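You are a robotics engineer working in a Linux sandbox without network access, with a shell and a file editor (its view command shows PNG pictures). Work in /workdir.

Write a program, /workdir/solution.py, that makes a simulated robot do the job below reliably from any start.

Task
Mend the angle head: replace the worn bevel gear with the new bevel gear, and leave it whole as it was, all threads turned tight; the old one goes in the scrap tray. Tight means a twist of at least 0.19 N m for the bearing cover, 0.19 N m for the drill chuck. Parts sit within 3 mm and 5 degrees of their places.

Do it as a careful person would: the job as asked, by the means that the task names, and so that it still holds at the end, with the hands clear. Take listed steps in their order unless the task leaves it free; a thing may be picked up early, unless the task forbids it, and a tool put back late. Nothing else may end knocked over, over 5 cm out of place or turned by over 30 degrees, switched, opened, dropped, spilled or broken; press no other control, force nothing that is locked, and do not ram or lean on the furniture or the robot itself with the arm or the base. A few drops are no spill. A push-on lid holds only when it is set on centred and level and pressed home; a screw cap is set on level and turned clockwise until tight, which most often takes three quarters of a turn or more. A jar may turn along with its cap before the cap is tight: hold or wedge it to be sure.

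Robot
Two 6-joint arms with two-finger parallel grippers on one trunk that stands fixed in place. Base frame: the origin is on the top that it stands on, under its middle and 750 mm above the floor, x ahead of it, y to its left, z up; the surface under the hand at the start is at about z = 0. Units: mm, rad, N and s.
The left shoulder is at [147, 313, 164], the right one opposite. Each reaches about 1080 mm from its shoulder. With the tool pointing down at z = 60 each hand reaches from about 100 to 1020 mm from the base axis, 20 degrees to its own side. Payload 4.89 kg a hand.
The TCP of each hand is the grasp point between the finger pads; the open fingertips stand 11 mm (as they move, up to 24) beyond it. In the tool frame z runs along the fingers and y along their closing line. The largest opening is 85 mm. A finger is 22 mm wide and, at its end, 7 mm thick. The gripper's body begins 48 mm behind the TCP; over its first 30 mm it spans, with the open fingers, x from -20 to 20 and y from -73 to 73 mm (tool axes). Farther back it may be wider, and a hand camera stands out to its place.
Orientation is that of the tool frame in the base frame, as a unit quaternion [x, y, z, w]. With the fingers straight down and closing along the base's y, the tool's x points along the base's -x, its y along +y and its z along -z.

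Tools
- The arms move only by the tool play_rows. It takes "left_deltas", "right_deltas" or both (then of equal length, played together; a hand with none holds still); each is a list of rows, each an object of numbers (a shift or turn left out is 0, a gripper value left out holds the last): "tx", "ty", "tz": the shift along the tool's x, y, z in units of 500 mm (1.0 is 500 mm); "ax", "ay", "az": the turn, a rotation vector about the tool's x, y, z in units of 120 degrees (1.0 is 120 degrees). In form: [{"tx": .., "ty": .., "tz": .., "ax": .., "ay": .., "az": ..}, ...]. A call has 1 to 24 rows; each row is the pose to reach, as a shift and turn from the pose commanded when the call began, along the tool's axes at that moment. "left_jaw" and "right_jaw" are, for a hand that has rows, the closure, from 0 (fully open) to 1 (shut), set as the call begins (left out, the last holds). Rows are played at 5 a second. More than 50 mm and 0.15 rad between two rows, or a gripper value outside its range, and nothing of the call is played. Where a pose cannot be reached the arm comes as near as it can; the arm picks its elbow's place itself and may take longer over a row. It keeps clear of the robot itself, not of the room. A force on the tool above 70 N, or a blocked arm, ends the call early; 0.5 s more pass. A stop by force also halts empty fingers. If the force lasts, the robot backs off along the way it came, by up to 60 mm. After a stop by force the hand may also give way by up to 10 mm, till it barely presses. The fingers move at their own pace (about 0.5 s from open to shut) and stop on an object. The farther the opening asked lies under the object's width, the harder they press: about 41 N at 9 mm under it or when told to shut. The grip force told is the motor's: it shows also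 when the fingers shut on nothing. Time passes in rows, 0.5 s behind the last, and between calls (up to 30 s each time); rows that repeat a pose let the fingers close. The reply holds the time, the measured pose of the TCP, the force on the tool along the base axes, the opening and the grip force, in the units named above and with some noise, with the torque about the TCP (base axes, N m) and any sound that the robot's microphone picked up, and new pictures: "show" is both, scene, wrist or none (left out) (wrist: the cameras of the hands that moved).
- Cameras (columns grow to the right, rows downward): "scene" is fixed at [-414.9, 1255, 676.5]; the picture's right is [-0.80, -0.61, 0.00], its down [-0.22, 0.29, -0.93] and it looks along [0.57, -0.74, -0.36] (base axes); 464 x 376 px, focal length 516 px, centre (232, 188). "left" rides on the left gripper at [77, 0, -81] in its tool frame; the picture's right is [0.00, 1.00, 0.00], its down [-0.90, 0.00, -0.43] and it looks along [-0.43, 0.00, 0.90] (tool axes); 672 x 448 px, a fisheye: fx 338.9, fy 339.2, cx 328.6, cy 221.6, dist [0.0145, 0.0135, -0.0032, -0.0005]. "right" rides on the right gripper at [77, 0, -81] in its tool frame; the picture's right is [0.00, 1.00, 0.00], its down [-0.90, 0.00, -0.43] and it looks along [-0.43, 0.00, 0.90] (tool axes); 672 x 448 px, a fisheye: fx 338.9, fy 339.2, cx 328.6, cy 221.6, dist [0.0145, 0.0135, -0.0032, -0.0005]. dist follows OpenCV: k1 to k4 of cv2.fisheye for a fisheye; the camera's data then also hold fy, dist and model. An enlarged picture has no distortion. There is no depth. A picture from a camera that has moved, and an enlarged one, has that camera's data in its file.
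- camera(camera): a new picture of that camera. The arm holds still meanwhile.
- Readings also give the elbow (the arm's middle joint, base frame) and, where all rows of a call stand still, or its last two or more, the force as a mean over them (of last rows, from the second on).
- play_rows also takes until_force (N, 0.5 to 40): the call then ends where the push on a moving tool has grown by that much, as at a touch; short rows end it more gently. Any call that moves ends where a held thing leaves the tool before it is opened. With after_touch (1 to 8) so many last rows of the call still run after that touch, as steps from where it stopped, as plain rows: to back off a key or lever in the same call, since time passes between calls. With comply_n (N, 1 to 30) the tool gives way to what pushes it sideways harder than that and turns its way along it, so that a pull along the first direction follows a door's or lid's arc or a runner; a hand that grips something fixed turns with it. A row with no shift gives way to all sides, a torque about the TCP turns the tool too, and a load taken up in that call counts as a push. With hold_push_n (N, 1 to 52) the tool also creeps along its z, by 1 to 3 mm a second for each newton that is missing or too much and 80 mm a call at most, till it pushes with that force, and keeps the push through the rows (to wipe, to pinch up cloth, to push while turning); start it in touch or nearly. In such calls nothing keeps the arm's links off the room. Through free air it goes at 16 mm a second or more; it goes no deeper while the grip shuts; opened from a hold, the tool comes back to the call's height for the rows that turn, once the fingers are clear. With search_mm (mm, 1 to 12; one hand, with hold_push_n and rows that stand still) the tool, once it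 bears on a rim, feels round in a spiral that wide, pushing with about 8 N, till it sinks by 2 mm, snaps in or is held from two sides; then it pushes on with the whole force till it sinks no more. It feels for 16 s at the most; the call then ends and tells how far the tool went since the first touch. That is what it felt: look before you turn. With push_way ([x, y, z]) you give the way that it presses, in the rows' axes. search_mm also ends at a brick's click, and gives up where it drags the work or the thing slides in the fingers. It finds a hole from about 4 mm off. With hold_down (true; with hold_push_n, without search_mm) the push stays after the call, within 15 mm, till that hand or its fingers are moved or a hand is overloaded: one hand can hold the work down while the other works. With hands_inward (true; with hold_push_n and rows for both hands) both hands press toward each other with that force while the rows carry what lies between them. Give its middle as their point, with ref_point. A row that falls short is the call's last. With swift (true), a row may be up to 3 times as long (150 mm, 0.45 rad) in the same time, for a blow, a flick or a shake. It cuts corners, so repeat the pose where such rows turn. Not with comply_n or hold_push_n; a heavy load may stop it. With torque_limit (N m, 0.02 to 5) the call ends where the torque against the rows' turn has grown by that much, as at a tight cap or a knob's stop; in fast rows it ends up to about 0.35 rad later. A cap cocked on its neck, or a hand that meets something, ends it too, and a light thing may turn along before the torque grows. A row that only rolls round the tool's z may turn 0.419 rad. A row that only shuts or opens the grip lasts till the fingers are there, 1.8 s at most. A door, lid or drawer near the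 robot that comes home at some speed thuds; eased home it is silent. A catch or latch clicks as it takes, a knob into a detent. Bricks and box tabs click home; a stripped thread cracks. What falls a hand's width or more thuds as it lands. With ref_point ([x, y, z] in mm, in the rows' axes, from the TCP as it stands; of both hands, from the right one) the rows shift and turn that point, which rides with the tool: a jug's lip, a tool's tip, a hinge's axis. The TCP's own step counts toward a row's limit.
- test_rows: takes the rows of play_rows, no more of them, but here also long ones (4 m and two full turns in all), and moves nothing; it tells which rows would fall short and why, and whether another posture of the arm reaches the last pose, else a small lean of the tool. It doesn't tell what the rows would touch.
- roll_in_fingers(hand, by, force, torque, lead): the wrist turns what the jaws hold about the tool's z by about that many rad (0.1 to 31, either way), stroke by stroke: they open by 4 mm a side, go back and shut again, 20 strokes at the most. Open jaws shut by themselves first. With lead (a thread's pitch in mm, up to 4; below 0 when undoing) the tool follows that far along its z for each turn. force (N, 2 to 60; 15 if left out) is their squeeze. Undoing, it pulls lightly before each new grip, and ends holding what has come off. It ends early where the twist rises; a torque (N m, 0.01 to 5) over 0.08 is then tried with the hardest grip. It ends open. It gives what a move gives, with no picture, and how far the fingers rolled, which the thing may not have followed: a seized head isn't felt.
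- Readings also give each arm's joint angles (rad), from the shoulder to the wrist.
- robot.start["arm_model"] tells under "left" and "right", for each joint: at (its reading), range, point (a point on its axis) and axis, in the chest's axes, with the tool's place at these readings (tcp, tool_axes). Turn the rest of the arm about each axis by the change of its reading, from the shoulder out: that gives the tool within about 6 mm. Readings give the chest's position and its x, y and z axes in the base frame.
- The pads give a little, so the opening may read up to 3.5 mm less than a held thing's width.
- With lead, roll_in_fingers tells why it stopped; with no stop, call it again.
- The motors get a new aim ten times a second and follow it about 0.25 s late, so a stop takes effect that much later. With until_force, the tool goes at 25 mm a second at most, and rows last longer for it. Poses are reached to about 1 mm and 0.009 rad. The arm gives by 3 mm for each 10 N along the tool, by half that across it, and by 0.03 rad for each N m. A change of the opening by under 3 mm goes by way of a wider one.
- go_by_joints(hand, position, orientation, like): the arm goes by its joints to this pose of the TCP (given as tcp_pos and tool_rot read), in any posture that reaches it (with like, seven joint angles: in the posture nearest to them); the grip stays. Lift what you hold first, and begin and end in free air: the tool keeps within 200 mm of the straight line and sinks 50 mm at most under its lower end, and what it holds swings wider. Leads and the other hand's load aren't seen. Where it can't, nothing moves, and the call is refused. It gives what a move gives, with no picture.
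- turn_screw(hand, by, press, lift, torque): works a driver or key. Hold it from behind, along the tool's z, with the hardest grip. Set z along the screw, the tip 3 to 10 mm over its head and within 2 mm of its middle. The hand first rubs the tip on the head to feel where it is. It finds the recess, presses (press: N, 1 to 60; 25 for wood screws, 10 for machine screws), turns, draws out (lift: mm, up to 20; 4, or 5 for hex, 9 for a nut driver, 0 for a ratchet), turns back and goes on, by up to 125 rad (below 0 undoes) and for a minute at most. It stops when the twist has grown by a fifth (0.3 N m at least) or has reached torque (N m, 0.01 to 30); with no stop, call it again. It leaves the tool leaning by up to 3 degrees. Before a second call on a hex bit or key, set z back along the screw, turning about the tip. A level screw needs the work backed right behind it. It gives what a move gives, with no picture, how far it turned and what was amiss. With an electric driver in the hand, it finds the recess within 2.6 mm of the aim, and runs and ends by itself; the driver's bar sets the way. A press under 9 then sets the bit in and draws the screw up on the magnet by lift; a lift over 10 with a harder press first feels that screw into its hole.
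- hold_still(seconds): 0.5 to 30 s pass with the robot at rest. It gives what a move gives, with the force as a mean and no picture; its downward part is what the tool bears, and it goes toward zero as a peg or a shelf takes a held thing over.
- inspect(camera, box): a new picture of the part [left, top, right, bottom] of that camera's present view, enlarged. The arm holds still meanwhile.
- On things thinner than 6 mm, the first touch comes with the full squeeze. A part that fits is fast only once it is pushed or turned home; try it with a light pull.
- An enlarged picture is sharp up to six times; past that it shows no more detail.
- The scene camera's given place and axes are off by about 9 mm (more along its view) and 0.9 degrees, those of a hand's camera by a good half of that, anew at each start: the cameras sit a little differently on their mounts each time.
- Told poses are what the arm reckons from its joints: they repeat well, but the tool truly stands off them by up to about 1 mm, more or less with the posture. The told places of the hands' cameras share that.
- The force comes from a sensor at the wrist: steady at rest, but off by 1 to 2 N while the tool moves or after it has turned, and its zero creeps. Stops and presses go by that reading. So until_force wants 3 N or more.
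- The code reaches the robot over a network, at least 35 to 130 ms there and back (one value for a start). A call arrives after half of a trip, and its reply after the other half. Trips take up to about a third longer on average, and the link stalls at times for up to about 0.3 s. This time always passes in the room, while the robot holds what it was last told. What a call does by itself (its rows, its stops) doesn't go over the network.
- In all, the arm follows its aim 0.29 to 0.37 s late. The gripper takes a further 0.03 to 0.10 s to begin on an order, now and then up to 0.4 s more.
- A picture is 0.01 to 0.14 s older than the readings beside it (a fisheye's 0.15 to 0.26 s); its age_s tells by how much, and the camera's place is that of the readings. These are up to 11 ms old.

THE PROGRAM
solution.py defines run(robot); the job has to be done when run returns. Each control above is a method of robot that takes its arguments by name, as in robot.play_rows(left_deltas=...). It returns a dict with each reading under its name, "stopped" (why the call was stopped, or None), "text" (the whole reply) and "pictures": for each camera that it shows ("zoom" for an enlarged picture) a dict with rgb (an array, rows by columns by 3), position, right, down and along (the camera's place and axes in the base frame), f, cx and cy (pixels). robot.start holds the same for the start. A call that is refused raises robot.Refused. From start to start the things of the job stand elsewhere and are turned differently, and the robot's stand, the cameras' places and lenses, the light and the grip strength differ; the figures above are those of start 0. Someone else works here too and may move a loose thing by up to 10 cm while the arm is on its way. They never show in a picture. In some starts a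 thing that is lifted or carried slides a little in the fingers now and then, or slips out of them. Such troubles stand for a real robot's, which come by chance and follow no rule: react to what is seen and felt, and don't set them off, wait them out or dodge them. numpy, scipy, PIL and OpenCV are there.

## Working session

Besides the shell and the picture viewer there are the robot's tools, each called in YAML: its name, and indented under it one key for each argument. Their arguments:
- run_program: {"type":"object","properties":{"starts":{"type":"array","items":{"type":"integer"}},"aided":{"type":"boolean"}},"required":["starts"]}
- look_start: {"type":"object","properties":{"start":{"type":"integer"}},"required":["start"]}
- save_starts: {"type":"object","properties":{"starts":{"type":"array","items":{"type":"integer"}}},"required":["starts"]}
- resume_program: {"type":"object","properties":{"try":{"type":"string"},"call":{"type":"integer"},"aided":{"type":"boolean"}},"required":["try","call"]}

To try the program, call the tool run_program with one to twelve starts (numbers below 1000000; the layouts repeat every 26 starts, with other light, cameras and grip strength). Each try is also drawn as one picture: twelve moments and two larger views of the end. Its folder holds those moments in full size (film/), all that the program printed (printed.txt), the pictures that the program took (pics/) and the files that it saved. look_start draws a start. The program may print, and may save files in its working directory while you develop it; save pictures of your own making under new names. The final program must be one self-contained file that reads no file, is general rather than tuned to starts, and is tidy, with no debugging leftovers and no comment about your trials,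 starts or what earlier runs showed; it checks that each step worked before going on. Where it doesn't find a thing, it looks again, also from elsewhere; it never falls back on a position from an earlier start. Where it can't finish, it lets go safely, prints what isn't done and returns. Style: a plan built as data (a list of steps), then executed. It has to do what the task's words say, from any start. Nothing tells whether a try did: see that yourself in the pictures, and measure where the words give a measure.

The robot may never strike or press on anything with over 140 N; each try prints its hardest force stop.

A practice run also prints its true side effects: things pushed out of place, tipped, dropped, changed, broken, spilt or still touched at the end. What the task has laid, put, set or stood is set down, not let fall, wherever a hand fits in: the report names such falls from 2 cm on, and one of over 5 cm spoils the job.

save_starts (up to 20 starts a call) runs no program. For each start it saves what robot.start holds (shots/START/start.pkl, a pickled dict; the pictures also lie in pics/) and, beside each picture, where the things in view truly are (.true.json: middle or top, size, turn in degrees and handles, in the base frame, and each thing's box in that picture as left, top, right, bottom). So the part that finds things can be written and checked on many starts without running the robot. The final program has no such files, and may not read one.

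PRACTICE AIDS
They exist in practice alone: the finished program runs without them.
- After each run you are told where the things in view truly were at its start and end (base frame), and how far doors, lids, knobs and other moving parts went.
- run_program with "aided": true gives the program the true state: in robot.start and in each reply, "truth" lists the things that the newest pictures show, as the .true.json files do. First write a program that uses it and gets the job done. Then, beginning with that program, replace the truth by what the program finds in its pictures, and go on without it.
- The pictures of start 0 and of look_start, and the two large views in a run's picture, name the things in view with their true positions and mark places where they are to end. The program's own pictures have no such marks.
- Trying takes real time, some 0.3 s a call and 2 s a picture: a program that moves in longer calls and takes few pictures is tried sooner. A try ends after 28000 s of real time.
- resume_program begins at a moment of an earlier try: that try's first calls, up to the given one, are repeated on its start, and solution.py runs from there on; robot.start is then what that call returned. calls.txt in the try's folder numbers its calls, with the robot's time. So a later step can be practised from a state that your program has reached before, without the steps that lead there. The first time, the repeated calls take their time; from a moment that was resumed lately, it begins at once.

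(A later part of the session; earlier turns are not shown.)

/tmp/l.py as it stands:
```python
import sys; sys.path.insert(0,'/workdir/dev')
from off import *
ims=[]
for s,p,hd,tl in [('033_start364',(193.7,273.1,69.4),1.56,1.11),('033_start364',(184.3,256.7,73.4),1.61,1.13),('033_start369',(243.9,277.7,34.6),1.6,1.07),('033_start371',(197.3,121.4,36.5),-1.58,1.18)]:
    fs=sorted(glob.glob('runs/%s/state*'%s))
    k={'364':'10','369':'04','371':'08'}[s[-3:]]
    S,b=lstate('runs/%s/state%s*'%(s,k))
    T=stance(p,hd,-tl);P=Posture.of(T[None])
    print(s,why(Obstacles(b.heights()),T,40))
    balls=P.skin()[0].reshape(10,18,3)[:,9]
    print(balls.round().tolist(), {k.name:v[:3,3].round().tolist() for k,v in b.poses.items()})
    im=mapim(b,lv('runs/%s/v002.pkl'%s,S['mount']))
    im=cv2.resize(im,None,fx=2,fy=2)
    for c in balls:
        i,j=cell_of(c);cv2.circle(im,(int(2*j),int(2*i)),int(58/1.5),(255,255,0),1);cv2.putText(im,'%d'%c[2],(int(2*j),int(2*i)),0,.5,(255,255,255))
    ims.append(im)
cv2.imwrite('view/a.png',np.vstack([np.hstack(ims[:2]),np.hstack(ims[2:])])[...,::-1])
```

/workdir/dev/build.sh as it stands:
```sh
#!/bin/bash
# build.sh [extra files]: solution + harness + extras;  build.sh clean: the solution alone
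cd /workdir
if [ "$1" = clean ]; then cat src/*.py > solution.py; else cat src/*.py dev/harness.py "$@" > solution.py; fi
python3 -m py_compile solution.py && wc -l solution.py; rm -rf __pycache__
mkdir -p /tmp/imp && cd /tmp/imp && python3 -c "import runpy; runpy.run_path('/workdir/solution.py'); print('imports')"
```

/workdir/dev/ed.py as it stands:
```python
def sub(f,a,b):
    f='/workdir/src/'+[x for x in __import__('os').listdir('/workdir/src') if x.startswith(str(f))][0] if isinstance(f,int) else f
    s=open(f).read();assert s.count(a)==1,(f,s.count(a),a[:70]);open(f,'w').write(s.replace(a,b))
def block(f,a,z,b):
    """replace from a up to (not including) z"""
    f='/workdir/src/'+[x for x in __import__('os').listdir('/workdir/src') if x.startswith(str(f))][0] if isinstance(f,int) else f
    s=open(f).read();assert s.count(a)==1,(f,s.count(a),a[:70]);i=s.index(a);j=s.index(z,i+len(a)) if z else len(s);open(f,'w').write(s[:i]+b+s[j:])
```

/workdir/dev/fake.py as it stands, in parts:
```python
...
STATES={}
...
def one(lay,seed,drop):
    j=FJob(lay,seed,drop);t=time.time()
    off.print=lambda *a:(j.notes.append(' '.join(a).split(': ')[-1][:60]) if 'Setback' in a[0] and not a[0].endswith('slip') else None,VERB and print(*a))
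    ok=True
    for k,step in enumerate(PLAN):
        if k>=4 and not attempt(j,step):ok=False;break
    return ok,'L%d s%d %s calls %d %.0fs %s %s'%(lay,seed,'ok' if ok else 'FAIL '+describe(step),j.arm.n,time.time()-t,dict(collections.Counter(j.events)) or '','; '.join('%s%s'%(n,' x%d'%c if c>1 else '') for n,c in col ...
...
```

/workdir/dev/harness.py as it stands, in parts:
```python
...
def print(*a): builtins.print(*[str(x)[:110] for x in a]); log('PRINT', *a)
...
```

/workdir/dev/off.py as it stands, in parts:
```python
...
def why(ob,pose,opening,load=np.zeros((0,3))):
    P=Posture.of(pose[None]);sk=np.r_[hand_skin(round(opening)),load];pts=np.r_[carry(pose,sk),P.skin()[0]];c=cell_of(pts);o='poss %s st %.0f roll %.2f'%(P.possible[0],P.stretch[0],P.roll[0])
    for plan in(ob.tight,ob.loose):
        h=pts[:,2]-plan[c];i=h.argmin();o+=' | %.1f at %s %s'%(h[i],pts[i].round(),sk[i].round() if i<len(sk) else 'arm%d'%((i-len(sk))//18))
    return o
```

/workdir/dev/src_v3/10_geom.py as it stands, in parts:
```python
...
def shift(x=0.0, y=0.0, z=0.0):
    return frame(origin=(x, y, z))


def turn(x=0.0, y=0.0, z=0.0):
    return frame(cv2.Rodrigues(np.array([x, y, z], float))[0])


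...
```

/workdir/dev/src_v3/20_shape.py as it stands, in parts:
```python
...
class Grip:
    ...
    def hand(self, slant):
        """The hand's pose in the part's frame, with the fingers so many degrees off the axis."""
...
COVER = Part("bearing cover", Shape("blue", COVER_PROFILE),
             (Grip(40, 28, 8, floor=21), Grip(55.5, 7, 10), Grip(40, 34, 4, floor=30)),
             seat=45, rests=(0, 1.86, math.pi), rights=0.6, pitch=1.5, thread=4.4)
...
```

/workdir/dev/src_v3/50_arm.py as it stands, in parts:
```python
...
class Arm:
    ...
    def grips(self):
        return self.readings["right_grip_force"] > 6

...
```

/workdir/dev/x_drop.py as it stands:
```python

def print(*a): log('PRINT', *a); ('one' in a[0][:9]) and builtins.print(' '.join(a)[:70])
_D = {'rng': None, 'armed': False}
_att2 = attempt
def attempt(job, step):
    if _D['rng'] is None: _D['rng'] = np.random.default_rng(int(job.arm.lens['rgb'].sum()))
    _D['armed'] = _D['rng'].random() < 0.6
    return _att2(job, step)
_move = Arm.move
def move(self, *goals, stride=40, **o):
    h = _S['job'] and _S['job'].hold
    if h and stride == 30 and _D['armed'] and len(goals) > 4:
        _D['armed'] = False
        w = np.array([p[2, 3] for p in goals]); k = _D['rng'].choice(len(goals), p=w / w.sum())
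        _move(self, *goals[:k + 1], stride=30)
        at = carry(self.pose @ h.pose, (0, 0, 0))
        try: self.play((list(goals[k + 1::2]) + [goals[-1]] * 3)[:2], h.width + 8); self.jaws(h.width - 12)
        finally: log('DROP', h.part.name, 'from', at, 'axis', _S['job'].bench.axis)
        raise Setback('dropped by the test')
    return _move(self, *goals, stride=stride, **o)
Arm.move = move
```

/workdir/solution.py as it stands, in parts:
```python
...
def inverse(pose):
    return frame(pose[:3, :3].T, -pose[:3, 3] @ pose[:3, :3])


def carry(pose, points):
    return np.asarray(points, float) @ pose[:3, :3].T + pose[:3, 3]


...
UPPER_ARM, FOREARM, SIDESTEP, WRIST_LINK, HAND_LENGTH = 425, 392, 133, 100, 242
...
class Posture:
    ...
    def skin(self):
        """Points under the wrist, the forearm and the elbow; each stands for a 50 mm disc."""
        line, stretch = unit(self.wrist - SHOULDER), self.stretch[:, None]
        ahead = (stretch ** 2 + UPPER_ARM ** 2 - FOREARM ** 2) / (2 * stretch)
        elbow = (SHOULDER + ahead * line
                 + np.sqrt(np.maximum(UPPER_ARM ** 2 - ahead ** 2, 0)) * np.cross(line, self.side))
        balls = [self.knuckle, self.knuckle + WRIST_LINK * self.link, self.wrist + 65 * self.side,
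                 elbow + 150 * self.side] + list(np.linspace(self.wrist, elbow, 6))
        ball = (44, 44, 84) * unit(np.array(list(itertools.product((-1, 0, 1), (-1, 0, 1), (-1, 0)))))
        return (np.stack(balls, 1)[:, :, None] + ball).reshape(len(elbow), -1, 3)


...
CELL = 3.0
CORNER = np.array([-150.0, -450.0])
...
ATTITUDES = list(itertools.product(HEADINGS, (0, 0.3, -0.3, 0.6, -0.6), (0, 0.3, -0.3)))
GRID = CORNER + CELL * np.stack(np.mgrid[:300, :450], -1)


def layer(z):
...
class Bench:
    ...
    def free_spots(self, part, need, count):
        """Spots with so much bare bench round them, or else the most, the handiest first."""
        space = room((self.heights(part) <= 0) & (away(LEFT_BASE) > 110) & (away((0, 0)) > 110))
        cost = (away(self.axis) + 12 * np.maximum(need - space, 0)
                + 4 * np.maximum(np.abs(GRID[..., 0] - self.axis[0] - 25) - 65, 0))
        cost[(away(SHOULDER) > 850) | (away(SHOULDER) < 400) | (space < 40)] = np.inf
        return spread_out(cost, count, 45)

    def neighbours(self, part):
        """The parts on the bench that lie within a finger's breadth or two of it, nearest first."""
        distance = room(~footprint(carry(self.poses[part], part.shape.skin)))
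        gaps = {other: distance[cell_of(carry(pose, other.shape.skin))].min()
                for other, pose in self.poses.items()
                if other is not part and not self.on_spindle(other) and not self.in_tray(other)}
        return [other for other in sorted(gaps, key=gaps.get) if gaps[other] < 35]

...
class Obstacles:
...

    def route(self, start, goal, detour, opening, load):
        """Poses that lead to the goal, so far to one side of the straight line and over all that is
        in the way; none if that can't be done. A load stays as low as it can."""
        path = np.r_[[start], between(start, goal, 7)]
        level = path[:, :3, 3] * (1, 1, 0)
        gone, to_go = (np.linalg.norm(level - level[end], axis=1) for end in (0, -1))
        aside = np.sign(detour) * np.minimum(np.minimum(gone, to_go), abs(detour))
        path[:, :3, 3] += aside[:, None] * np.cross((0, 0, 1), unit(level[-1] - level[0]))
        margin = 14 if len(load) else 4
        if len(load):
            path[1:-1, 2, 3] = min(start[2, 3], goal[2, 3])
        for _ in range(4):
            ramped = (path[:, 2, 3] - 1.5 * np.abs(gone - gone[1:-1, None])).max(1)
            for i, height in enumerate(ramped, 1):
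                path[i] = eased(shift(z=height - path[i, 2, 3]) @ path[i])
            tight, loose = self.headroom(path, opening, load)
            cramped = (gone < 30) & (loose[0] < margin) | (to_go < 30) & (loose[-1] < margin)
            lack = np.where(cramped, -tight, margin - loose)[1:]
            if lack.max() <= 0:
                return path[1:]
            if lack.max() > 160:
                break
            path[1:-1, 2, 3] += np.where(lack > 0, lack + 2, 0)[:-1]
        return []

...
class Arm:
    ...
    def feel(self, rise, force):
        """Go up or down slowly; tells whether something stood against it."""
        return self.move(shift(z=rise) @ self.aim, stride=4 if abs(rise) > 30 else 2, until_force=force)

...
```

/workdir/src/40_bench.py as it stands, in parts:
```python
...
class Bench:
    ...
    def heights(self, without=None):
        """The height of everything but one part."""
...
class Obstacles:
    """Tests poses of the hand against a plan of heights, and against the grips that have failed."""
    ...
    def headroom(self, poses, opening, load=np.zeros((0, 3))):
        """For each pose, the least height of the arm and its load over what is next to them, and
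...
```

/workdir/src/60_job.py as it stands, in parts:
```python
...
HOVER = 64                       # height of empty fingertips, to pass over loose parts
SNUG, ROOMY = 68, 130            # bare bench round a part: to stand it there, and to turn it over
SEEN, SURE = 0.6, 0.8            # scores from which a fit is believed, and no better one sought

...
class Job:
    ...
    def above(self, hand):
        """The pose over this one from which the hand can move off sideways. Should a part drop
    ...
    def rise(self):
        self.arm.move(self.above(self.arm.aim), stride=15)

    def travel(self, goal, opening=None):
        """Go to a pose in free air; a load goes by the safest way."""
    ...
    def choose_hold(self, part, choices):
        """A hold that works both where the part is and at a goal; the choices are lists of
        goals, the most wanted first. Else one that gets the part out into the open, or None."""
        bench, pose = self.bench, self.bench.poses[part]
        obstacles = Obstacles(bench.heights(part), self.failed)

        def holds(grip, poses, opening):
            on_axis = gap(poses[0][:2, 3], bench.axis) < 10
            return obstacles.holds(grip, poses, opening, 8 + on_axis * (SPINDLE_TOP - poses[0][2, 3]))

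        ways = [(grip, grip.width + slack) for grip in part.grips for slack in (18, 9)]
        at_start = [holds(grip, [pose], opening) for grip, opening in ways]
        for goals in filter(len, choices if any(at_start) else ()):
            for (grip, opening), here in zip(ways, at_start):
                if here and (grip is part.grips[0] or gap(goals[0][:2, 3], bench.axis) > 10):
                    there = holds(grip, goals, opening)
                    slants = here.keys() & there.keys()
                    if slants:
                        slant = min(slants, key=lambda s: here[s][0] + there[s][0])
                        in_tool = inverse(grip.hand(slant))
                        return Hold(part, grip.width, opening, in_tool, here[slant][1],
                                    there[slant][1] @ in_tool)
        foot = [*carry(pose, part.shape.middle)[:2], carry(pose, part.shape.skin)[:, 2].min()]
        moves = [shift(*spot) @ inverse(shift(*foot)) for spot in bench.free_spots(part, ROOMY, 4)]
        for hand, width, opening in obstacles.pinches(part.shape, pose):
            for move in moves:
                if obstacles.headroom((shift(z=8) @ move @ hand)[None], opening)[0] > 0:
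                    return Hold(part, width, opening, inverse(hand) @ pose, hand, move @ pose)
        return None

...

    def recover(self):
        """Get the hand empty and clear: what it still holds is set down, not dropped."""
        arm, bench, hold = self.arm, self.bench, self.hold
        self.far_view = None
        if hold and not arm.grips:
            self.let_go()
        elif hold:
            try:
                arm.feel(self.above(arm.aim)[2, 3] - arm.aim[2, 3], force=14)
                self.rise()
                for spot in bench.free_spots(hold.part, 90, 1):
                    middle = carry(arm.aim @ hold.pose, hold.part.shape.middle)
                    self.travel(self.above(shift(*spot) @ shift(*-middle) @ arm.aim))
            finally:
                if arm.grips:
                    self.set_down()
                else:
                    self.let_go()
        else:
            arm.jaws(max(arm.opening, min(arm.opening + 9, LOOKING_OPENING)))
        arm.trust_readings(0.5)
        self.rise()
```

```bash
cd /workdir && export OPENBLAS_NUM_THREADS=1 && cat > /tmp/l14.py <<'E'
import sys; sys.path.insert(0,'/workdir/dev')
import fake
from fake import *
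for f in sorted(glob.glob('/workdir/runs/*/state03_*.pkl')):
    n=int(f.split('start')[1].split('/')[0])
    if n%26!=14:continue
    try:
        fake.STATES[14]=f;ok,txt,j=one(14,0,0);print(f,txt,j.bench.axis)
    except Exception as e:print(f,e)
b=j.bench;b.poses={}
ob=Obstacles(b.heights())
for sl in (12,18,24):
  for h in np.arange(-2.8,-.8,.2):
    print(sl,round(h,1),why(ob,shift(*b.axis,45)@turn(z=h)@COVER.grips[0].hand(sl),52), ob.headroom((shift(*b.axis,45)@turn(z=h)@COVER.grips[0].hand(sl))[None],52)[0])
E
python3 /tmp/l14.py; V=1 python3 dev/fake.py 0.5 "[1]" "[0]"
```

```text
/workdir/runs/015_start274/state03_c25.pkl L14 s0 ok calls 118 4s  chuck stroke 1.1 tilt 0.3; cover stroke 0.9 tilt 0.2 [222.49 509.58]
/workdir/runs/017_start274/state03_c25.pkl L14 s0 ok calls 118 4s  chuck stroke 1.1 tilt 0.3; cover stroke 0.9 tilt 0.2 [222.46 509.77]
/workdir/runs/018_start274/state03_c25.pkl L14 s0 ok calls 118 4s  chuck stroke 1.1 tilt 0.3; cover stroke 0.9 tilt 0.2 [222.48 509.7 ]
/workdir/runs/019_start274/state03_c26.pkl L14 s0 ok calls 118 4s  chuck stroke 1.1 tilt 0.3; cover stroke 0.8 tilt 0.2 [222.12 509.48]
/workdir/runs/030_start534/state03_c26.pkl L14 s0 ok calls 118 4s  chuck stroke 1.1 tilt 0.3; cover stroke 1.1 tilt 0.3 [221.76 509.64]
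12 -2.8 poss False st 825 roll 0.95 | -99.9 at [125. 451. 140.] [ 98. -23. -72.] | -99.9 at [125. 451. 140.] [ 98. -23. -72.] [-inf]
12 -2.6 poss False st 816 roll 0.74 | -99.9 at [139. 433. 140.] [ 98. -23. -72.] | -99.9 at [139. 433. 140.] [ 98. -23. -72.] [-inf]
12 -2.4 poss True st 809 roll 0.53 | -99.9 at [135. 441. 140.] [ 98.   8. -72.] | -99.9 at [145. 429. 140.] [ 98.  -8. -72.] [-99.93]
12 -2.2 poss True st 804 roll 0.33 | -99.9 at [138. 434. 140.] [ 98.  23. -72.] | -99.9 at [150. 425. 140.] [ 98.   8. -72.] [-99.93]
12 -2.0 poss True st 800 roll 0.12 | 15.9 at [195. 515.  68.] [11. 26. 20.] | -53.0 at [151. 409. 187.] [  98.   23. -120.] [6.69]
12 -1.8 poss True st 798 roll -0.09 | 15.9 at [246. 497.  68.] [ 11. -26.  20.] | 15.9 at [253. 496.  68.] [ 11. -34.  20.] [6.62]
12 -1.6 poss True st 799 roll -0.29 | 15.9 at [248. 502.  68.] [ 11. -26.  20.] | 15.9 at [256. 502.  68.] [ 11. -34.  20.] [15.89]
12 -1.4 poss True st 801 roll -0.50 | 15.9 at [248. 508.  68.] [ 11. -26.  20.] | 15.9 at [256. 509.  68.] [ 11. -34.  20.] [15.89]
12 -1.2 poss True st 806 roll -0.71 | 15.9 at [200. 494.  68.] [11. 26. 20.] | 15.9 at [200. 494.  68.] [11. 26. 20.] [15.89]
12 -1.0 poss True st 812 roll -0.92 | 15.9 at [203. 490.  68.] [11. 26. 20.] | 15.9 at [203. 490.  68.] [11. 26. 20.] [15.89]
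18 -2.8 poss True st 813 roll 0.96 | -111.3 at [121. 449. 129.] [ 98. -23. -72.] | -111.3 at [121. 449. 129.] [ 98. -23. -72.] [-111.28]
18 -2.6 poss True st 800 roll 0.75 | -111.3 at [135. 430. 129.] [ 98. -23. -72.] | -111.3 at [135. 430. 129.] [ 98. -23. -72.] [-111.28]
18 -2.4 poss True st 790 roll 0.54 | -111.3 at [142. 426. 129.] [ 98.  -8. -72.] | -111.3 at [142. 426. 129.] [ 98.  -8. -72.] [-111.28]
18 -2.2 poss True st 782 roll 0.33 | -111.3 at [135. 430. 129.] [ 98.  23. -72.] | -111.3 at [148. 421. 129.] [ 98.   8. -72.] [-111.28]
18 -2.0 poss True st 776 roll 0.12 | 15.8 at [196. 517.  68.] [11. 26. 20.] | -96.1 at [151. 410. 144.] [ 98.  23. -88.] [-9.39]
18 -1.8 poss True st 774 roll -0.09 | 15.8 at [196. 512.  68.] [11. 26. 20.] | 15.8 at [196. 512.  68.] [11. 26. 20.] [1.4]
18 -1.6 poss True st 774 roll -0.29 | 15.8 at [196. 506.  68.] [11. 26. 20.] | 15.8 at [196. 506.  68.] [11. 26. 20.] [15.84]
18 -1.4 poss True st 778 roll -0.50 | 15.8 at [197. 501.  68.] [11. 26. 20.] | 15.8 at [197. 501.  68.] [11. 26. 20.] [15.84]
18 -1.2 poss True st 785 roll -0.71 | 15.8 at [199. 496.  68.] [11. 26. 20.] | 15.8 at [255. 518.  68.] [ 11. -34.  20.] [15.84]
18 -1.0 poss True st 794 roll -0.93 | 15.8 at [202. 492.  68.] [11. 26. 20.] | 15.8 at [253. 525.  68.] [ 11. -34.  20.] [15.84]
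24 -2.8 poss True st 801 roll 0.96 | -123.3 at [116. 448. 117.] [ 98. -23. -72.] | -123.3 at [116. 448. 117.] [ 98. -23. -72.] [-123.31]
24 -2.6 poss True st 785 roll 0.75 | -123.3 at [131. 428. 117.] [ 98. -23. -72.] | -123.3 at [131. 428. 117.] [ 98. -23. -72.] [-123.31]
24 -2.4 poss True st 771 roll 0.53 | -123.3 at [138. 423. 117.] [ 98.  -8. -72.] | -123.3 at [149. 412. 117.] [ 98. -23. -72.] [-123.31]
24 -2.2 poss True st 761 roll 0.32 | -123.3 at [133. 426. 117.] [ 98.  23. -72.] | -123.3 at [145. 417. 117.] [ 98.   8. -72.] [-123.31]
24 -2.0 poss True st 753 roll 0.12 | -10.5 at [142. 431. 229.] [  38.   40. -169.] | -123.3 at [151. 410. 117.] [ 98.  23. -72.] [-17.04]
24 -1.8 poss True st 750 roll -0.09 | 15.8 at [196. 513.  68.] [11. 26. 20.] | 15.8 at [196. 513.  68.] [11. 26. 20.] [15.76]
24 -1.6 poss True st 750 roll -0.29 | 15.8 at [196. 507.  68.] [11. 26. 20.] | 15.8 at [196. 507.  68.] [11. 26. 20.] [15.76]
24 -1.4 poss True st 755 roll -0.50 | 15.8 at [197. 502.  68.] [11. 26. 20.] | 15.8 at [197. 502.  68.] [11. 26. 20.] [15.76]
24 -1.2 poss True st 763 roll -0.71 | 15.8 at [247. 516.  68.] [ 11. -26.  20.] | 15.8 at [255. 519.  68.] [ 11. -34.  20.] [15.76]
24 -1.0 poss True st 776 roll -0.93 | 15.8 at [245. 521.  68.] [ 11. -26.  20.] | 15.8 at [252. 525.  68.] [ 11. -34.  20.] [15.76]
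   let go drill chuck [291.   276.    27.36] ln0.0 hd2.2 tilt 0.09
   let go bearing cover [186.   240.    20.75] ln0.0 hd-0.3 tilt 0.09
Setback in 'take the ball bearing off and stand it aside': slip
   let go ball bearing [327.02 -41.49  15.  ] ln1.6 hd0.1 tilt 0.00
Setback in 'take the ball bearing off and stand it aside': there is no clear way for the hand
   let go ball bearing [270. 198.  15.] ln1.6 hd-3.0 tilt 0.28
   let go ball bearing [297.   -54.     6.15] ln0.0 hd3.1 tilt 0.96
   let go worn bevel gear [222.   63.   15.5] ln0.0 hd-0.6 tilt 0.09
Setback in 'put the new bevel gear on the spindle': slip
   let go new bevel gear [ 84.02 224.16  15.99] ln2.2 hd2.0 tilt 0.09
   let go new bevel gear [369.   36.   11.5] ln0.0 hd-0.5 tilt 0.92
   let go new bevel gear [221.78 459.11  57.5 ] ln0.0 hd-0.0 tilt 0.09
   let go ball bearing [221.78 459.11  75.15] ln0.0 hd-2.1 tilt 0.00
   let go bearing cover [221.78 459.11  70.15] ln0.0 hd-0.3 tilt 0.09
The bearing cover is tight at 0.30 N m.
   let go drill chuck [221.78 459.11 120.36] ln0.0 hd3.0 tilt 0.09
The drill chuck is tight at 0.30 N m.
L0 s1 ok calls 187 29s {'HIT drill chuck': 2} FELL ball bearing [327. -41.] ln1.6 hd0.1 fl0; there is no clear way for the hand; FELL new bevel gear [ 84. 224.] ln2.2 hd2.0 fl0
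1 of 1
```

```bash
cd /workdir && cat > /tmp/e.py <<'E'
import sys; sys.path.insert(0,'/workdir/dev')
from ed import *
sub(15,'(44, 44, 84)','(37, 37, 64)')
sub(15,'''        balls = [self.knuckle, self.knuckle + WRIST_LINK * self.link, self.wrist + 65 * self.side,
                 elbow + 150 * self.side] + list(np.linspace(self.wrist, elbow, 6))''','''        balls = [self.knuckle, self.knuckle + (WRIST_LINK + 25) * self.link,
                 self.wrist + 65 * self.side, elbow + 150 * self.side, *np.linspace(self.wrist, elbow, 6)]''')
sub(40,'''    def neighbours(self, part):''','''    def moves_to_open(self, part, pose):
        """Shifts that bring a part in this pose to the bare bench without turning it."""
        foot = [*carry(pose, part.shape.middle)[:2], carry(pose, part.shape.skin)[:, 2].min()]
        return [shift(*spot) @ inverse(shift(*foot)) for spot in self.free_spots(part, ROOMY, 4)]

    def neighbours(self, part):''')
sub(60,'''SNUG, ROOMY = 68, 130            # bare bench round a part: to stand it there, and to turn it over
''','')
sub(40,'''GRID = CORNER + CELL * np.stack(np.mgrid[:300, :450], -1)
''','''GRID = CORNER + CELL * np.stack(np.mgrid[:300, :450], -1)
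SNUG, ROOMY = 68, 130            # bare bench round a part: to stand it there, and to turn it over
''')
block(60,'''        foot = [*carry(pose''','''        for hand, width, opening in obstacles.pinches''','''        moves = bench.moves_to_open(part, pose)
''')
sub(60,'''                if obstacles.headroom((shift(z=8) @ move @ hand)[None], opening)[0] > 0:''','''                if obstacles.can_set_down(move @ hand, opening):''')
sub(40,'''    def route(self, start''','''    def can_set_down(self, hand, opening):
        return self.headroom((shift(z=8) @ hand)[None], opening)[0, 0] > 0

    def route(self, start''')
block(60,'''    def recover(self):''','''            finally:''','''    def carry_clear(self):
        """Bring what the hand holds over the bare bench, or else over where it came from."""
        arm, hold, obstacles = self.arm, self.hold, Obstacles(self.heights())
        arm.feel(self.above(arm.aim)[2, 3] - arm.aim[2, 3], force=14)
        self.rise()
        moves = self.bench.moves_to_open(hold.part, hold.start @ hold.pose)
        ends = [move @ hold.start for move in moves]
        self.travel(self.above(next((end for end in ends if obstacles.can_set_down(end, hold.opening)),
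                                    hold.start)))

    def recover(self):
        """Get the hand empty and clear: what it still holds is set down, not dropped."""
        arm, self.far_view = self.arm, None
        if self.hold:
            try:
                if arm.grips:
                    self.carry_clear()
''')
E
python3 /tmp/e.py && tail -32 src/60_job.py && dev/build.sh clean && export OPENBLAS_NUM_THREADS=1 && sed -i 's/    print(s,why(.*/    print(s,Obstacles(b.heights()).headroom(T[None],40)[0])/; s/    print(balls.*//' /tmp/l.py && python3 /tmp/l.py && python3 /tmp/l14.py | head -6; awk 'length>104' solution.py
```

```text
        self.travel(OVERVIEWS[0], LOOKING_OPENING)

    # ---- after a setback

    def carry_clear(self):
        """Bring what the hand holds over the bare bench, or else over where it came from."""
        arm, hold, obstacles = self.arm, self.hold, Obstacles(self.heights())
        arm.feel(self.above(arm.aim)[2, 3] - arm.aim[2, 3], force=14)
        self.rise()
        moves = self.bench.moves_to_open(hold.part, hold.start @ hold.pose)
        ends = [move @ hold.start for move in moves]
        self.travel(self.above(next((end for end in ends if obstacles.can_set_down(end, hold.opening)),
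                                    hold.start)))

    def recover(self):
        """Get the hand empty and clear: what it still holds is set down, not dropped."""
        arm, self.far_view = self.arm, None
        if self.hold:
            try:
                if arm.grips:
                    self.carry_clear()
            finally:
                if arm.grips:
                    self.set_down()
                else:
                    self.let_go()
        else:
            arm.jaws(max(arm.opening, min(arm.opening + 9, LOOKING_OPENING)))
        arm.trust_readings(0.5)
        self.rise()


1734 solution.py
imports
033_start364 [-24.32]
033_start364 [-24.79]
033_start369 [-15.95]
033_start371 [-35.32]
/workdir/runs/015_start274/state03_c25.pkl L14 s0 ok calls 118 4s  chuck stroke 1.1 tilt 0.3; cover stroke 1.2 tilt 0.3 [222.49 509.58]
/workdir/runs/017_start274/state03_c25.pkl L14 s0 ok calls 118 4s  chuck stroke 1.1 tilt 0.3; cover stroke 1.2 tilt 0.3 [222.46 509.77]
/workdir/runs/018_start274/state03_c25.pkl L14 s0 ok calls 118 4s  chuck stroke 1.1 tilt 0.3; cover stroke 1.2 tilt 0.3 [222.48 509.7 ]
/workdir/runs/019_start274/state03_c26.pkl L14 s0 ok calls 118 4s  chuck stroke 1.1 tilt 0.3; cover stroke 1.2 tilt 0.3 [222.12 509.48]
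/workdir/runs/030_start534/state03_c26.pkl L14 s0 ok calls 118 4s  chuck stroke 1.1 tilt 0.3; cover stroke 1.2 tilt 0.3 [221.76 509.64]
12 -2.8 poss False st 825 roll 0.95 | -99.9 at [125. 451. 140.] [ 98. -23. -72.] | -99.9 at [125. 451. 140.] [ 98. -23. -72.] [-inf]
                 self.wrist + 65 * self.side, elbow + 150 * self.side, *np.linspace(self.wrist, elbow, 6)]
```

```bash
cd /workdir && cat > /tmp/e.py <<'E'
import sys; sys.path.insert(0,'/workdir/dev')
from ed import *
sub(15,'''        balls = [self.knuckle, self.knuckle + (WRIST_LINK + 25) * self.link,
                 self.wrist + 65 * self.side, elbow + 150 * self.side, *np.linspace(self.wrist, elbow, 6)]''','''        balls = [self.knuckle, self.knuckle + 1.25 * WRIST_LINK * self.link, self.wrist + 65 * self.side,
                 elbow + 150 * self.side, *np.linspace(self.wrist, elbow, 6)]''')
sub(60,'''        ends = [move @ hold.start for move in moves]
        self.travel(self.above(next((end for end in ends if obstacles.can_set_down(end, hold.opening)),
                                    hold.start)))
''','''        moves = [move for move in moves if obstacles.can_set_down(move @ hold.start, hold.opening)]
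        self.travel(self.above(moves[0] @ hold.start if moves else hold.start))
''')
E
python3 /tmp/e.py && dev/build.sh clean && awk 'length>104' solution.py; export OPENBLAS_NUM_THREADS=1 Q=1; (timeout 570 python3 dev/fake.py 0.5 "[1]" > /tmp/g0.txt 2>&1 & timeout 570 python3 dev/fake.py 0.5 "[3]" > /tmp/g1.txt 2>&1; wait; cat /tmp/g0.txt; echo; cat /tmp/g1.txt); dev/build.sh dev/x_drop.py
```

```text
1733 solution.py
imports
        balls = [self.knuckle, self.knuckle + 1.25 * WRIST_LINK * self.link, self.wrist + 65 * self.side,
L15 s1 FAIL put the drill chuck on the spindle calls 157 37s  FELL drill chuck [158. 443.] ln0.0 hd-0.8 fl0; FELL bearing cover [233. 365.] ln3.1 hd1.3 fl0; the fingers can't get at the part x8
25 of 26

26 of 26
1831 solution.py
imports
```

```bash
cd /workdir && cat > /tmp/e.py <<'E'
import sys; sys.path.insert(0,'/workdir/dev')
from ed import *
sub(15,'''        balls = [self.knuckle, self.knuckle + 1.25 * WRIST_LINK * self.link, self.wrist + 65 * self.side,
                 elbow + 150 * self.side, *np.linspace(self.wrist, elbow, 6)]''','''        balls = [self.knuckle, self.knuckle + 1.25 * WRIST_LINK * self.link, elbow + 150 * self.side,
                 self.wrist + 65 * self.side, *np.linspace(self.wrist, elbow, 6)]''')
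E
python3 /tmp/e.py && dev/build.sh clean && awk 'length>104' solution.py
```

```text
1733 solution.py
imports
```

run_program:
  starts: [545,546,547,548,549,550,551,552,553,554,555,560]

```text
start 545: the program ran to its end; ended at 599 s after 399 calls; force stops 0; side effects: none; picture: runs/034_start545/film.png
truly, at the start (base frame, mm): new bevel gear middle [287.0, 290.0, 12.0], turned -150.0 degrees; bearing cover middle [222.0, 460.0, 66.0], turned -90.0 degrees; drill chuck middle [222.0, 460.0, 116.0], turned -90.0 degrees; head scrap top [222.0, 70.0, 4.0], turned -92.0 degrees; leaflet middle [535.0, 374.0, 133.0], turned -100.0 degrees; scrap tray middle [222.0, 70.0, 14.0], turned -92.0 degrees
truly, at the end (base frame, mm): new bevel gear middle [222.0, 460.0, 58.0], turned -137.0 degrees; bearing cover middle [222.0, 460.0, 66.0], turned -64.0 degrees; drill chuck middle [222.0, 460.0, 116.0], turned -54.0 degrees; worn bevel gear middle [221.0, 52.0, 16.0], turned -105.0 degrees; head scrap top [222.0, 70.0, 4.0], turned -92.0 degrees; scrap tray middle [222.0, 70.0, 14.0], turned -92.0 degrees; leaflet middle [535.0, 374.0, 133.0], turned -100.0 degrees
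The bearing cover is tight at 0.34 N m.
The drill chuck is tight at 0.26 N m.
Done: the new gear is in, the head is closed tight and the worn gear is in the tray.

start 546: the program ran to its end; ended at 582 s after 389 calls; force stops 0; side effects: none; picture: runs/034_start546/film.png
truly, at the start (base frame, mm): new bevel gear middle [216.0, 325.0, 12.0], turned 1.0 degrees; bearing cover middle [222.0, 460.0, 66.0], turned -90.0 degrees; drill chuck middle [222.0, 460.0, 116.0], turned -90.0 degrees; head scrap top [222.0, 70.0, 4.0], turned -92.0 degrees; leaflet middle [465.0, 379.0, 133.0], turned -94.0 degrees
truly, at the end (base frame, mm): new bevel gear middle [222.0, 460.0, 58.0], turned 10.0 degrees; bearing cover middle [222.0, 460.0, 66.0], turned -51.0 degrees; drill chuck middle [222.0, 460.0, 116.0], turned -67.0 degrees; worn bevel gear middle [221.0, 56.0, 16.0], turned -105.0 degrees; head scrap top [222.0, 70.0, 4.0], turned -92.0 degrees; leaflet middle [465.0, 379.0, 133.0], turned -94.0 degrees; scrap tray middle [222.0, 70.0, 14.0], turned -92.0 degrees
The bearing cover is tight at 0.37 N m.
The drill chuck is tight at 0.29 N m.
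Done: the new gear is in, the head is closed tight and the worn gear is in the tray.

start 547: the program ran to its end; ended at 565 s after 384 calls; force stops 0; side effects: none; picture: runs/034_start547/film.png
truly, at the start (base frame, mm): new bevel gear middle [235.0, 197.0, 12.0], turned -127.0 degrees; bearing cover middle [222.0, 360.0, 66.0], turned -90.0 degrees; drill chuck middle [222.0, 360.0, 116.0], turned -90.0 degrees; head scrap top [222.0, -30.0, 4.0], turned -92.0 degrees; leaflet middle [469.0, 468.0, 133.0], turned -74.0 degrees; scrap tray middle [222.0, -30.0, 14.0], turned -92.0 degrees
truly, at the end (base frame, mm): new bevel gear middle [222.0, 360.0, 58.0], turned -113.0 degrees; bearing cover middle [222.0, 360.0, 66.0], turned 40.0 degrees; drill chuck middle [222.0, 360.0, 116.0], turned 65.0 degrees; worn bevel gear middle [221.0, -35.0, 16.0], turned -120.0 degrees; head scrap top [222.0, -30.0, 4.0], turned -92.0 degrees; scrap tray middle [222.0, -30.0, 14.0], turned -92.0 degrees; leaflet middle [469.0, 468.0, 133.0], turned -74.0 degrees
The bearing cover is tight at 0.30 N m.
The drill chuck is tight at 0.29 N m.
Done: the new gear is in, the head is closed tight and the worn gear is in the tray.

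start 548: the program ran to its end; ended at 598 s after 391 calls; force stops 0; side effects: none; picture: runs/034_start548/film.png
truly, at the start (base frame, mm): new bevel gear middle [264.0, 291.0, 12.0], turned 176.0 degrees; bearing cover middle [222.0, 460.0, 66.0], turned -90.0 degrees; drill chuck middle [222.0, 460.0, 116.0], turned -90.0 degrees; head scrap top [144.0, 135.0, 4.0], turned -98.0 degrees; leaflet middle [536.0, 453.0, 133.0], turned -84.0 degrees; scrap tray middle [144.0, 135.0, 14.0], turned -98.0 degrees
truly, at the end (base frame, mm): new bevel gear middle [222.0, 460.0, 58.0], turned -174.0 degrees; bearing cover middle [222.0, 460.0, 66.0], turned -72.0 degrees; drill chuck middle [222.0, 460.0, 116.0], turned -60.0 degrees; worn bevel gear middle [140.0, 113.0, 16.0], turned -90.0 degrees; head scrap top [144.0, 135.0, 4.0], turned -98.0 degrees; scrap tray middle [144.0, 135.0, 14.0], turned -98.0 degrees
The bearing cover is tight at 0.34 N m.
The drill chuck is tight at 0.37 N m.
Done: the new gear is in, the head is closed tight and the worn gear is in the tray.

start 549: the program ran to its end; ended at 620 s after 415 calls; force stops 0; side effects: none; picture: runs/034_start549/film.png
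truly, at the start (base frame, mm): new bevel gear middle [213.0, 279.0, 12.0], turned 134.0 degrees; bearing cover middle [222.0, 460.0, 66.0], turned -90.0 degrees; drill chuck middle [222.0, 460.0, 116.0], turned -90.0 degrees; head scrap top [222.0, 70.0, 4.0], turned -92.0 degrees; leaflet middle [523.0, 580.0, 133.0], turned -77.0 degrees
truly, at the end (base frame, mm): new bevel gear middle [222.0, 460.0, 58.0], turned 146.0 degrees; bearing cover middle [222.0, 460.0, 66.0], turned -70.0 degrees; drill chuck middle [222.0, 460.0, 116.0], turned -51.0 degrees; worn bevel gear middle [220.0, 54.0, 16.0], turned -105.0 degrees; head scrap top [222.0, 70.0, 4.0], turned -92.0 degrees; scrap tray middle [222.0, 70.0, 14.0], turned -92.0 degrees
Setback in 'put the new bevel gear on the spindle': the fingers didn't close on the new bevel gear
The bearing cover is tight at 0.31 N m.
The drill chuck is tight at 0.27 N m.
Done: the new gear is in, the head is closed tight and the worn gear is in the tray.

start 550: the program ran to its end; ended at 615 s after 413 calls; force stops 0; side effects: none; picture: runs/034_start550/film.png
truly, at the start (base frame, mm): new bevel gear middle [239.0, 190.0, 12.0], turned 90.0 degrees; bearing cover middle [222.0, 460.0, 66.0], turned -90.0 degrees; drill chuck middle [222.0, 460.0, 116.0], turned -90.0 degrees; head scrap top [111.0, 259.0, 4.0], turned 93.0 degrees; leaflet middle [533.0, 379.0, 133.0], turned -104.0 degrees
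truly, at the end (base frame, mm): new bevel gear middle [222.0, 460.0, 58.0], turned 106.0 degrees; bearing cover middle [222.0, 460.0, 66.0], turned -60.0 degrees; drill chuck middle [222.0, 460.0, 116.0], turned -59.0 degrees; worn bevel gear middle [108.0, 267.0, 16.0], turned -75.0 degrees; head scrap top [111.0, 259.0, 4.0], turned 93.0 degrees; leaflet middle [533.0, 379.0, 133.0], turned -104.0 degrees; scrap tray middle [111.0, 259.0, 14.0], turned 93.0 degrees
The bearing cover is tight at 0.25 N m.
The drill chuck is tight at 0.26 N m.
Done: the new gear is in, the head is closed tight and the worn gear is in the tray.

start 551: the program ran to its end; ended at 663 s after 449 calls; force stops 0; side effects: none; picture: runs/034_start551/film.png
truly, at the start (base frame, mm): new bevel gear middle [261.0, 153.0, 12.0], turned 180.0 degrees; bearing cover middle [222.0, 360.0, 66.0], turned -90.0 degrees; drill chuck middle [222.0, 360.0, 116.0], turned -90.0 degrees; head scrap top [120.0, 137.0, 4.0], turned -85.0 degrees; leaflet middle [490.0, 418.0, 133.0], turned -83.0 degrees
truly, at the end (base frame, mm): new bevel gear middle [222.0, 360.0, 58.0], turned -169.0 degrees; bearing cover middle [222.0, 360.0, 66.0], turned 20.0 degrees; drill chuck middle [222.0, 360.0, 116.0], turned 57.0 degrees; worn bevel gear middle [117.0, 139.0, 16.0], turned -75.0 degrees; head scrap top [120.0, 137.0, 4.0], turned -85.0 degrees; scrap tray middle [120.0, 137.0, 14.0], turned -85.0 degrees; leaflet middle [490.0, 418.0, 133.0], turned -83.0 degrees
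Setback in 'put the bearing cover on the spindle': the fingers didn't close on the bearing cover
The bearing cover is tight at 0.31 N m.
The drill chuck is tight at 0.30 N m.
Done: the new gear is in, the head is closed tight and the worn gear is in the tray.

start 552: the program ran to its end; ended at 705 s after 456 calls; force stops 0; side effects: none; picture: runs/034_start552/film.png
truly, at the start (base frame, mm): new bevel gear middle [156.0, 180.0, 12.0], turned 46.0 degrees; bearing cover middle [222.0, 460.0, 66.0], turned -90.0 degrees; drill chuck middle [222.0, 460.0, 116.0], turned -90.0 degrees; head scrap top [288.0, 289.0, 4.0], turned -173.0 degrees; leaflet middle [547.0, 420.0, 133.0], turned -105.0 degrees; scrap tray middle [288.0, 289.0, 14.0], turned -173.0 degrees
truly, at the end (base frame, mm): new bevel gear middle [222.0, 460.0, 58.0], turned 58.0 degrees; bearing cover middle [222.0, 460.0, 66.0], turned -69.0 degrees; drill chuck middle [222.0, 460.0, 116.0], turned -67.0 degrees; worn bevel gear middle [285.0, 285.0, 16.0], turned -105.0 degrees; head scrap top [288.0, 289.0, 4.0], turned -173.0 degrees; scrap tray middle [288.0, 289.0, 14.0], turned -173.0 degrees
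Setback in 'put the ball bearing on the spindle': the fingers didn't close on the ball bearing
The bearing cover is tight at 0.33 N m.
The drill chuck is tight at 0.34 N m.
Done: the new gear is in, the head is closed tight and the worn gear is in the tray.

start 553: the program ran to its end; ended at 676 s after 438 calls; force stops 0; side effects: none; picture: runs/034_start553/film.png
truly, at the start (base frame, mm): new bevel gear middle [221.0, 196.0, 12.0], turned 66.0 degrees; bearing cover middle [222.0, 360.0, 66.0], turned -90.0 degrees; drill chuck middle [222.0, 360.0, 116.0], turned -90.0 degrees; head scrap top [222.0, -30.0, 4.0], turned -92.0 degrees; leaflet middle [535.0, 394.0, 133.0], turned -108.0 degrees; scrap tray middle [222.0, -30.0, 14.0], turned -92.0 degrees
truly, at the end (base frame, mm): new bevel gear middle [222.0, 360.0, 58.0], turned 79.0 degrees; bearing cover middle [222.0, 360.0, 66.0], turned 33.0 degrees; drill chuck middle [222.0, 360.0, 116.0], turned -110.0 degrees; worn bevel gear middle [221.0, -47.0, 16.0], turned -120.0 degrees; head scrap top [222.0, -30.0, 4.0], turned -92.0 degrees; leaflet middle [535.0, 394.0, 133.0], turned -108.0 degrees; scrap tray middle [222.0, -30.0, 14.0], turned -92.0 degrees
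Setback in 'put the bearing cover on the spindle': the fingers didn't close on the bearing cover
The bearing cover is tight at 0.31 N m.
The drill chuck is tight at 0.32 N m.
Done: the new gear is in, the head is closed tight and the worn gear is in the tray.

start 554: the program ran to its end; ended at 620 s after 406 calls; force stops 0; side effects: none; picture: runs/034_start554/film.png
truly, at the start (base frame, mm): new bevel gear middle [207.0, 136.0, 12.0], turned -110.0 degrees; bearing cover middle [222.0, 460.0, 66.0], turned -90.0 degrees; drill chuck middle [222.0, 460.0, 116.0], turned -90.0 degrees; head scrap top [262.0, 315.0, 4.0], turned 59.0 degrees; leaflet middle [546.0, 377.0, 133.0], turned -76.0 degrees
truly, at the end (base frame, mm): new bevel gear middle [222.0, 460.0, 58.0], turned -91.0 degrees; bearing cover middle [222.0, 460.0, 66.0], turned -62.0 degrees; drill chuck middle [222.0, 460.0, 116.0], turned 122.0 degrees; worn bevel gear middle [254.0, 302.0, 16.0], turned -106.0 degrees; head scrap top [262.0, 315.0, 4.0], turned 59.0 degrees; scrap tray middle [262.0, 315.0, 14.0], turned 59.0 degrees; leaflet middle [546.0, 377.0, 133.0], turned -76.0 degrees
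Setback in 'have the worn bevel gear in the scrap tray': stopped in row 1 (right hand): the held thing left the tool; the commanded pose is now the measured one
The bearing cover is tight at 0.26 N m.
The drill chuck is tight at 0.32 N m.
Done: the new gear is in, the head is closed tight and the worn gear is in the tray.

start 555: the program ran to its end; ended at 1095 s after 719 calls; force stops 0; side effects: none; picture: runs/034_start555/film.png
truly, at the start (base frame, mm): new bevel gear middle [259.0, 362.0, 12.0], turned 55.0 degrees; bearing cover middle [222.0, 460.0, 66.0], turned -90.0 degrees; drill chuck middle [222.0, 460.0, 116.0], turned -90.0 degrees; head scrap top [278.0, 240.0, 4.0], turned -11.0 degrees; leaflet middle [514.0, 499.0, 133.0], turned -80.0 degrees; scrap tray middle [278.0, 240.0, 14.0], turned -11.0 degrees
truly, at the end (base frame, mm): new bevel gear middle [222.0, 460.0, 58.0], turned 60.0 degrees; bearing cover middle [222.0, 460.0, 66.0], turned -73.0 degrees; drill chuck middle [222.0, 460.0, 116.0], turned -48.0 degrees; worn bevel gear middle [263.0, 242.0, 16.0], turned -105.0 degrees; head scrap top [278.0, 241.0, 4.0], turned -11.0 degrees; scrap tray middle [278.0, 241.0, 14.0], turned -11.0 degrees
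The bearing cover is tight at 0.29 N m.
Setback in 'put the drill chuck on the spindle': the drill chuck is no longer where it was
Setback in 'put the drill chuck on the spindle': stopped in row 7 (right hand): the held thing left the tool; the commanded pose is now the measured one
Setback in 'put the drill chuck on the spindle': the drill chuck doesn't sit in its place
Setback in 'put the drill chuck on the spindle': the drill chuck doesn't sit in its place
The drill chuck is tight at 0.27 N m.
Done: the new gear is in, the head is closed tight and the worn gear is in the tray.

start 560: the program ran to its end; ended at 970 s after 599 calls; force stops 0; side effects: none; picture: runs/034_start560/film.png
truly, at the start (base frame, mm): new bevel gear middle [203.0, 316.0, 12.0], turned -1.0 degrees; bearing cover middle [222.0, 510.0, 66.0], turned -90.0 degrees; drill chuck middle [222.0, 510.0, 116.0], turned -90.0 degrees; head scrap top [286.0, 216.0, 4.0], turned 8.0 degrees; scrap tray middle [286.0, 216.0, 14.0], turned 8.0 degrees; leaflet middle [469.0, 629.0, 133.0], turned -94.0 degrees
truly, at the end (base frame, mm): new bevel gear middle [222.0, 510.0, 58.0], turned 0.0 degrees; bearing cover middle [222.0, 510.0, 66.0], turned -71.0 degrees; drill chuck middle [222.0, 510.0, 116.0], turned -83.0 degrees; worn bevel gear middle [277.0, 210.0, 16.0], turned -105.0 degrees; head scrap top [286.0, 216.0, 4.0], turned 8.0 degrees; scrap tray middle [286.0, 216.0, 14.0], turned 8.0 degrees
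The bearing cover is tight at 0.32 N m.
The drill chuck is tight at 0.27 N m.
Done: the new gear is in, the head is closed tight and the worn gear is in the tray.
```

```bash
cd /workdir && cp solution.py dev/solution_v4_clean.txt && ls runs/034_start555 runs/034_start555/pics | grep -v json | tail -75 | tr '\n' ' '; sed -n '330,470p' runs/034_start555/calls.txt | cut -c1-170
```

```text
399_right.png 400_zoom.png 401_zoom.png 402_zoom.png 403_zoom.png 405_zoom.png 406_zoom.png 409_right.png 410_zoom.png 411_zoom.png 412_zoom.png 416_zoom.png 424_right.png 425_zoom.png 426_zoom.png 431_zoom.png 446_right.png 447_zoom.png 453_zoom.png 464_zoom.png 470_zoom.png 473_zoom.png 482_zoom.png 491_zoom.png 494_right.png 495_zoom.png 496_zoom.png 497_zoom.png 500_zoom.png 509_zoom.png 516_zoom.png 520_zoom.png 530_zoom.png 536_zoom.png 540_zoom.png 549_zoom.png 554_zoom.png 557_right.png 558_zoom.png 559_zoom.png 560_zoom.png 563_right.png 564_zoom.png 570_zoom.png 574_zoom.png 579_zoom.png 588_zoom.png 594_zoom.png 599_zoom.png 609_zoom.png 615_zoom.png 618_zoom.png 627_zoom.png 633_zoom.png 636_right.png 637_zoom.png 638_zoom.png 639_zoom.png 642_zoom.png 652_zoom.png 658_zoom.png 661_right.png 662_zoom.png 667_zoom.png 677_zoom.png 683_zoom.png 688_right.png 689_zoom.png 692_zoom.png 702_zoom.png 710_zoom.png 767_zoom.png 773_right.png 774_right.png 775_zoom.png 330 503.0 s play_rows
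331 506.1 s play_rows
332 507.2 s play_rows
333 508.8 s play_rows
334 510.1 s play_rows
335 510.3 s test_rows
336 514.0 s play_rows
337 514.1 s inspect
338 516.0 s play_rows
339 517.1 s play_rows
340 519.5 s play_rows
341 520.8 s play_rows
342 522.1 s play_rows
343 522.2 s inspect
344 524.4 s test_rows
345 527.7 s play_rows
346 527.8 s camera
347 528.0 s inspect
348 530.2 s inspect
349 532.3 s inspect
350 534.5 s inspect
351 536.4 s inspect
352 538.4 s inspect
353 540.3 s test_rows
354 541.8 s play_rows
355 542.0 s camera
356 542.1 s inspect
357 544.2 s inspect
358 546.1 s inspect
359 548.2 s inspect
360 550.0 s inspect
361 552.0 s inspect
362 553.9 s test_rows
363 556.1 s play_rows
364 556.1 s camera
365 556.3 s inspect
366 558.4 s inspect
367 560.3 s inspect
368 562.3 s test_rows
369 565.5 s play_rows
370 568.5 s play_rows
371 568.6 s inspect
372 572.3 s play_rows
373 573.2 s play_rows
374 573.3 s test_rows
375 576.5 s play_rows
376 579.6 s play_rows
377 581.1 s play_rows
378 581.2 s camera
379 581.4 s inspect
380 583.5 s inspect
381 585.8 s test_rows
382 589.0 s play_rows
383 592.1 s play_rows
384 593.6 s play_rows
385 593.7 s inspect
386 597.1 s test_rows
387 598.0 s play_rows
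388 601.2 s play_rows
389 602.3 s play_rows
390 603.9 s play_rows
391 605.2 s play_rows
392 605.4 s test_rows
393 607.3 s play_rows
394 608.6 s play_rows
395 610.0 s play_rows
396 610.1 s test_rows
397 613.2 s play_rows
398 616.0 s play_rows
399 616.0 s camera
400 616.2 s inspect
401 618.5 s test_rows
402 621.7 s play_rows
403 624.8 s play_rows
404 627.9 s play_rows
405 631.1 s play_rows
406 631.1 s inspect
407 631.6 s test_rows
408 632.5 s play_rows
409 636.1 s play_rows
410 637.2 s play_rows
411 638.8 s play_rows
412 640.3 s play_rows
413 640.5 s test_rows
414 643.6 s play_rows
415 646.1 s play_rows
416 646.2 s inspect
417 647.3 s play_rows
418 649.8 s play_rows
419 651.4 s play_rows
420 652.7 s play_rows
421 654.2 s play_rows
422 654.3 s inspect
423 656.6 s test_rows
424 659.9 s play_rows
425 659.9 s inspect
426 660.3 s test_rows
427 661.2 s play_rows
428 664.4 s play_rows
429 665.9 s play_rows
430 667.4 s play_rows
431 668.8 s play_rows
432 668.9 s test_rows
433 672.7 s play_rows
434 672.8 s inspect
435 674.7 s play_rows
436 675.8 s play_rows
437 676.9 s play_rows
438 678.1 s play_rows
439 680.6 s play_rows
440 681.9 s play_rows
441 683.4 s play_rows
442 683.5 s inspect
443 685.8 s test_rows
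444 689.2 s play_rows
445 689.2 s camera
446 689.4 s inspect
447 691.8 s inspect
448 693.9 s inspect
449 697.1 s test_rows
450 700.5 s play_rows
451 700.5 s inspect
452 702.2 s test_rows
453 703.8 s play_rows
454 707.3 s play_rows
455 708.5 s play_rows
456 710.0 s play_rows
457 711.5 s play_rows
458 711.7 s test_rows
459 715.0 s play_rows
460 715.1 s inspect
461 716.6 s play_rows
462 719.2 s play_rows
463 721.4 s play_rows
464 722.7 s play_rows
465 724.2 s play_rows
466 724.3 s inspect
467 724.7 s test_rows
468 727.9 s play_rows
469 729.2 s play_rows
470 729.3 s inspect
```

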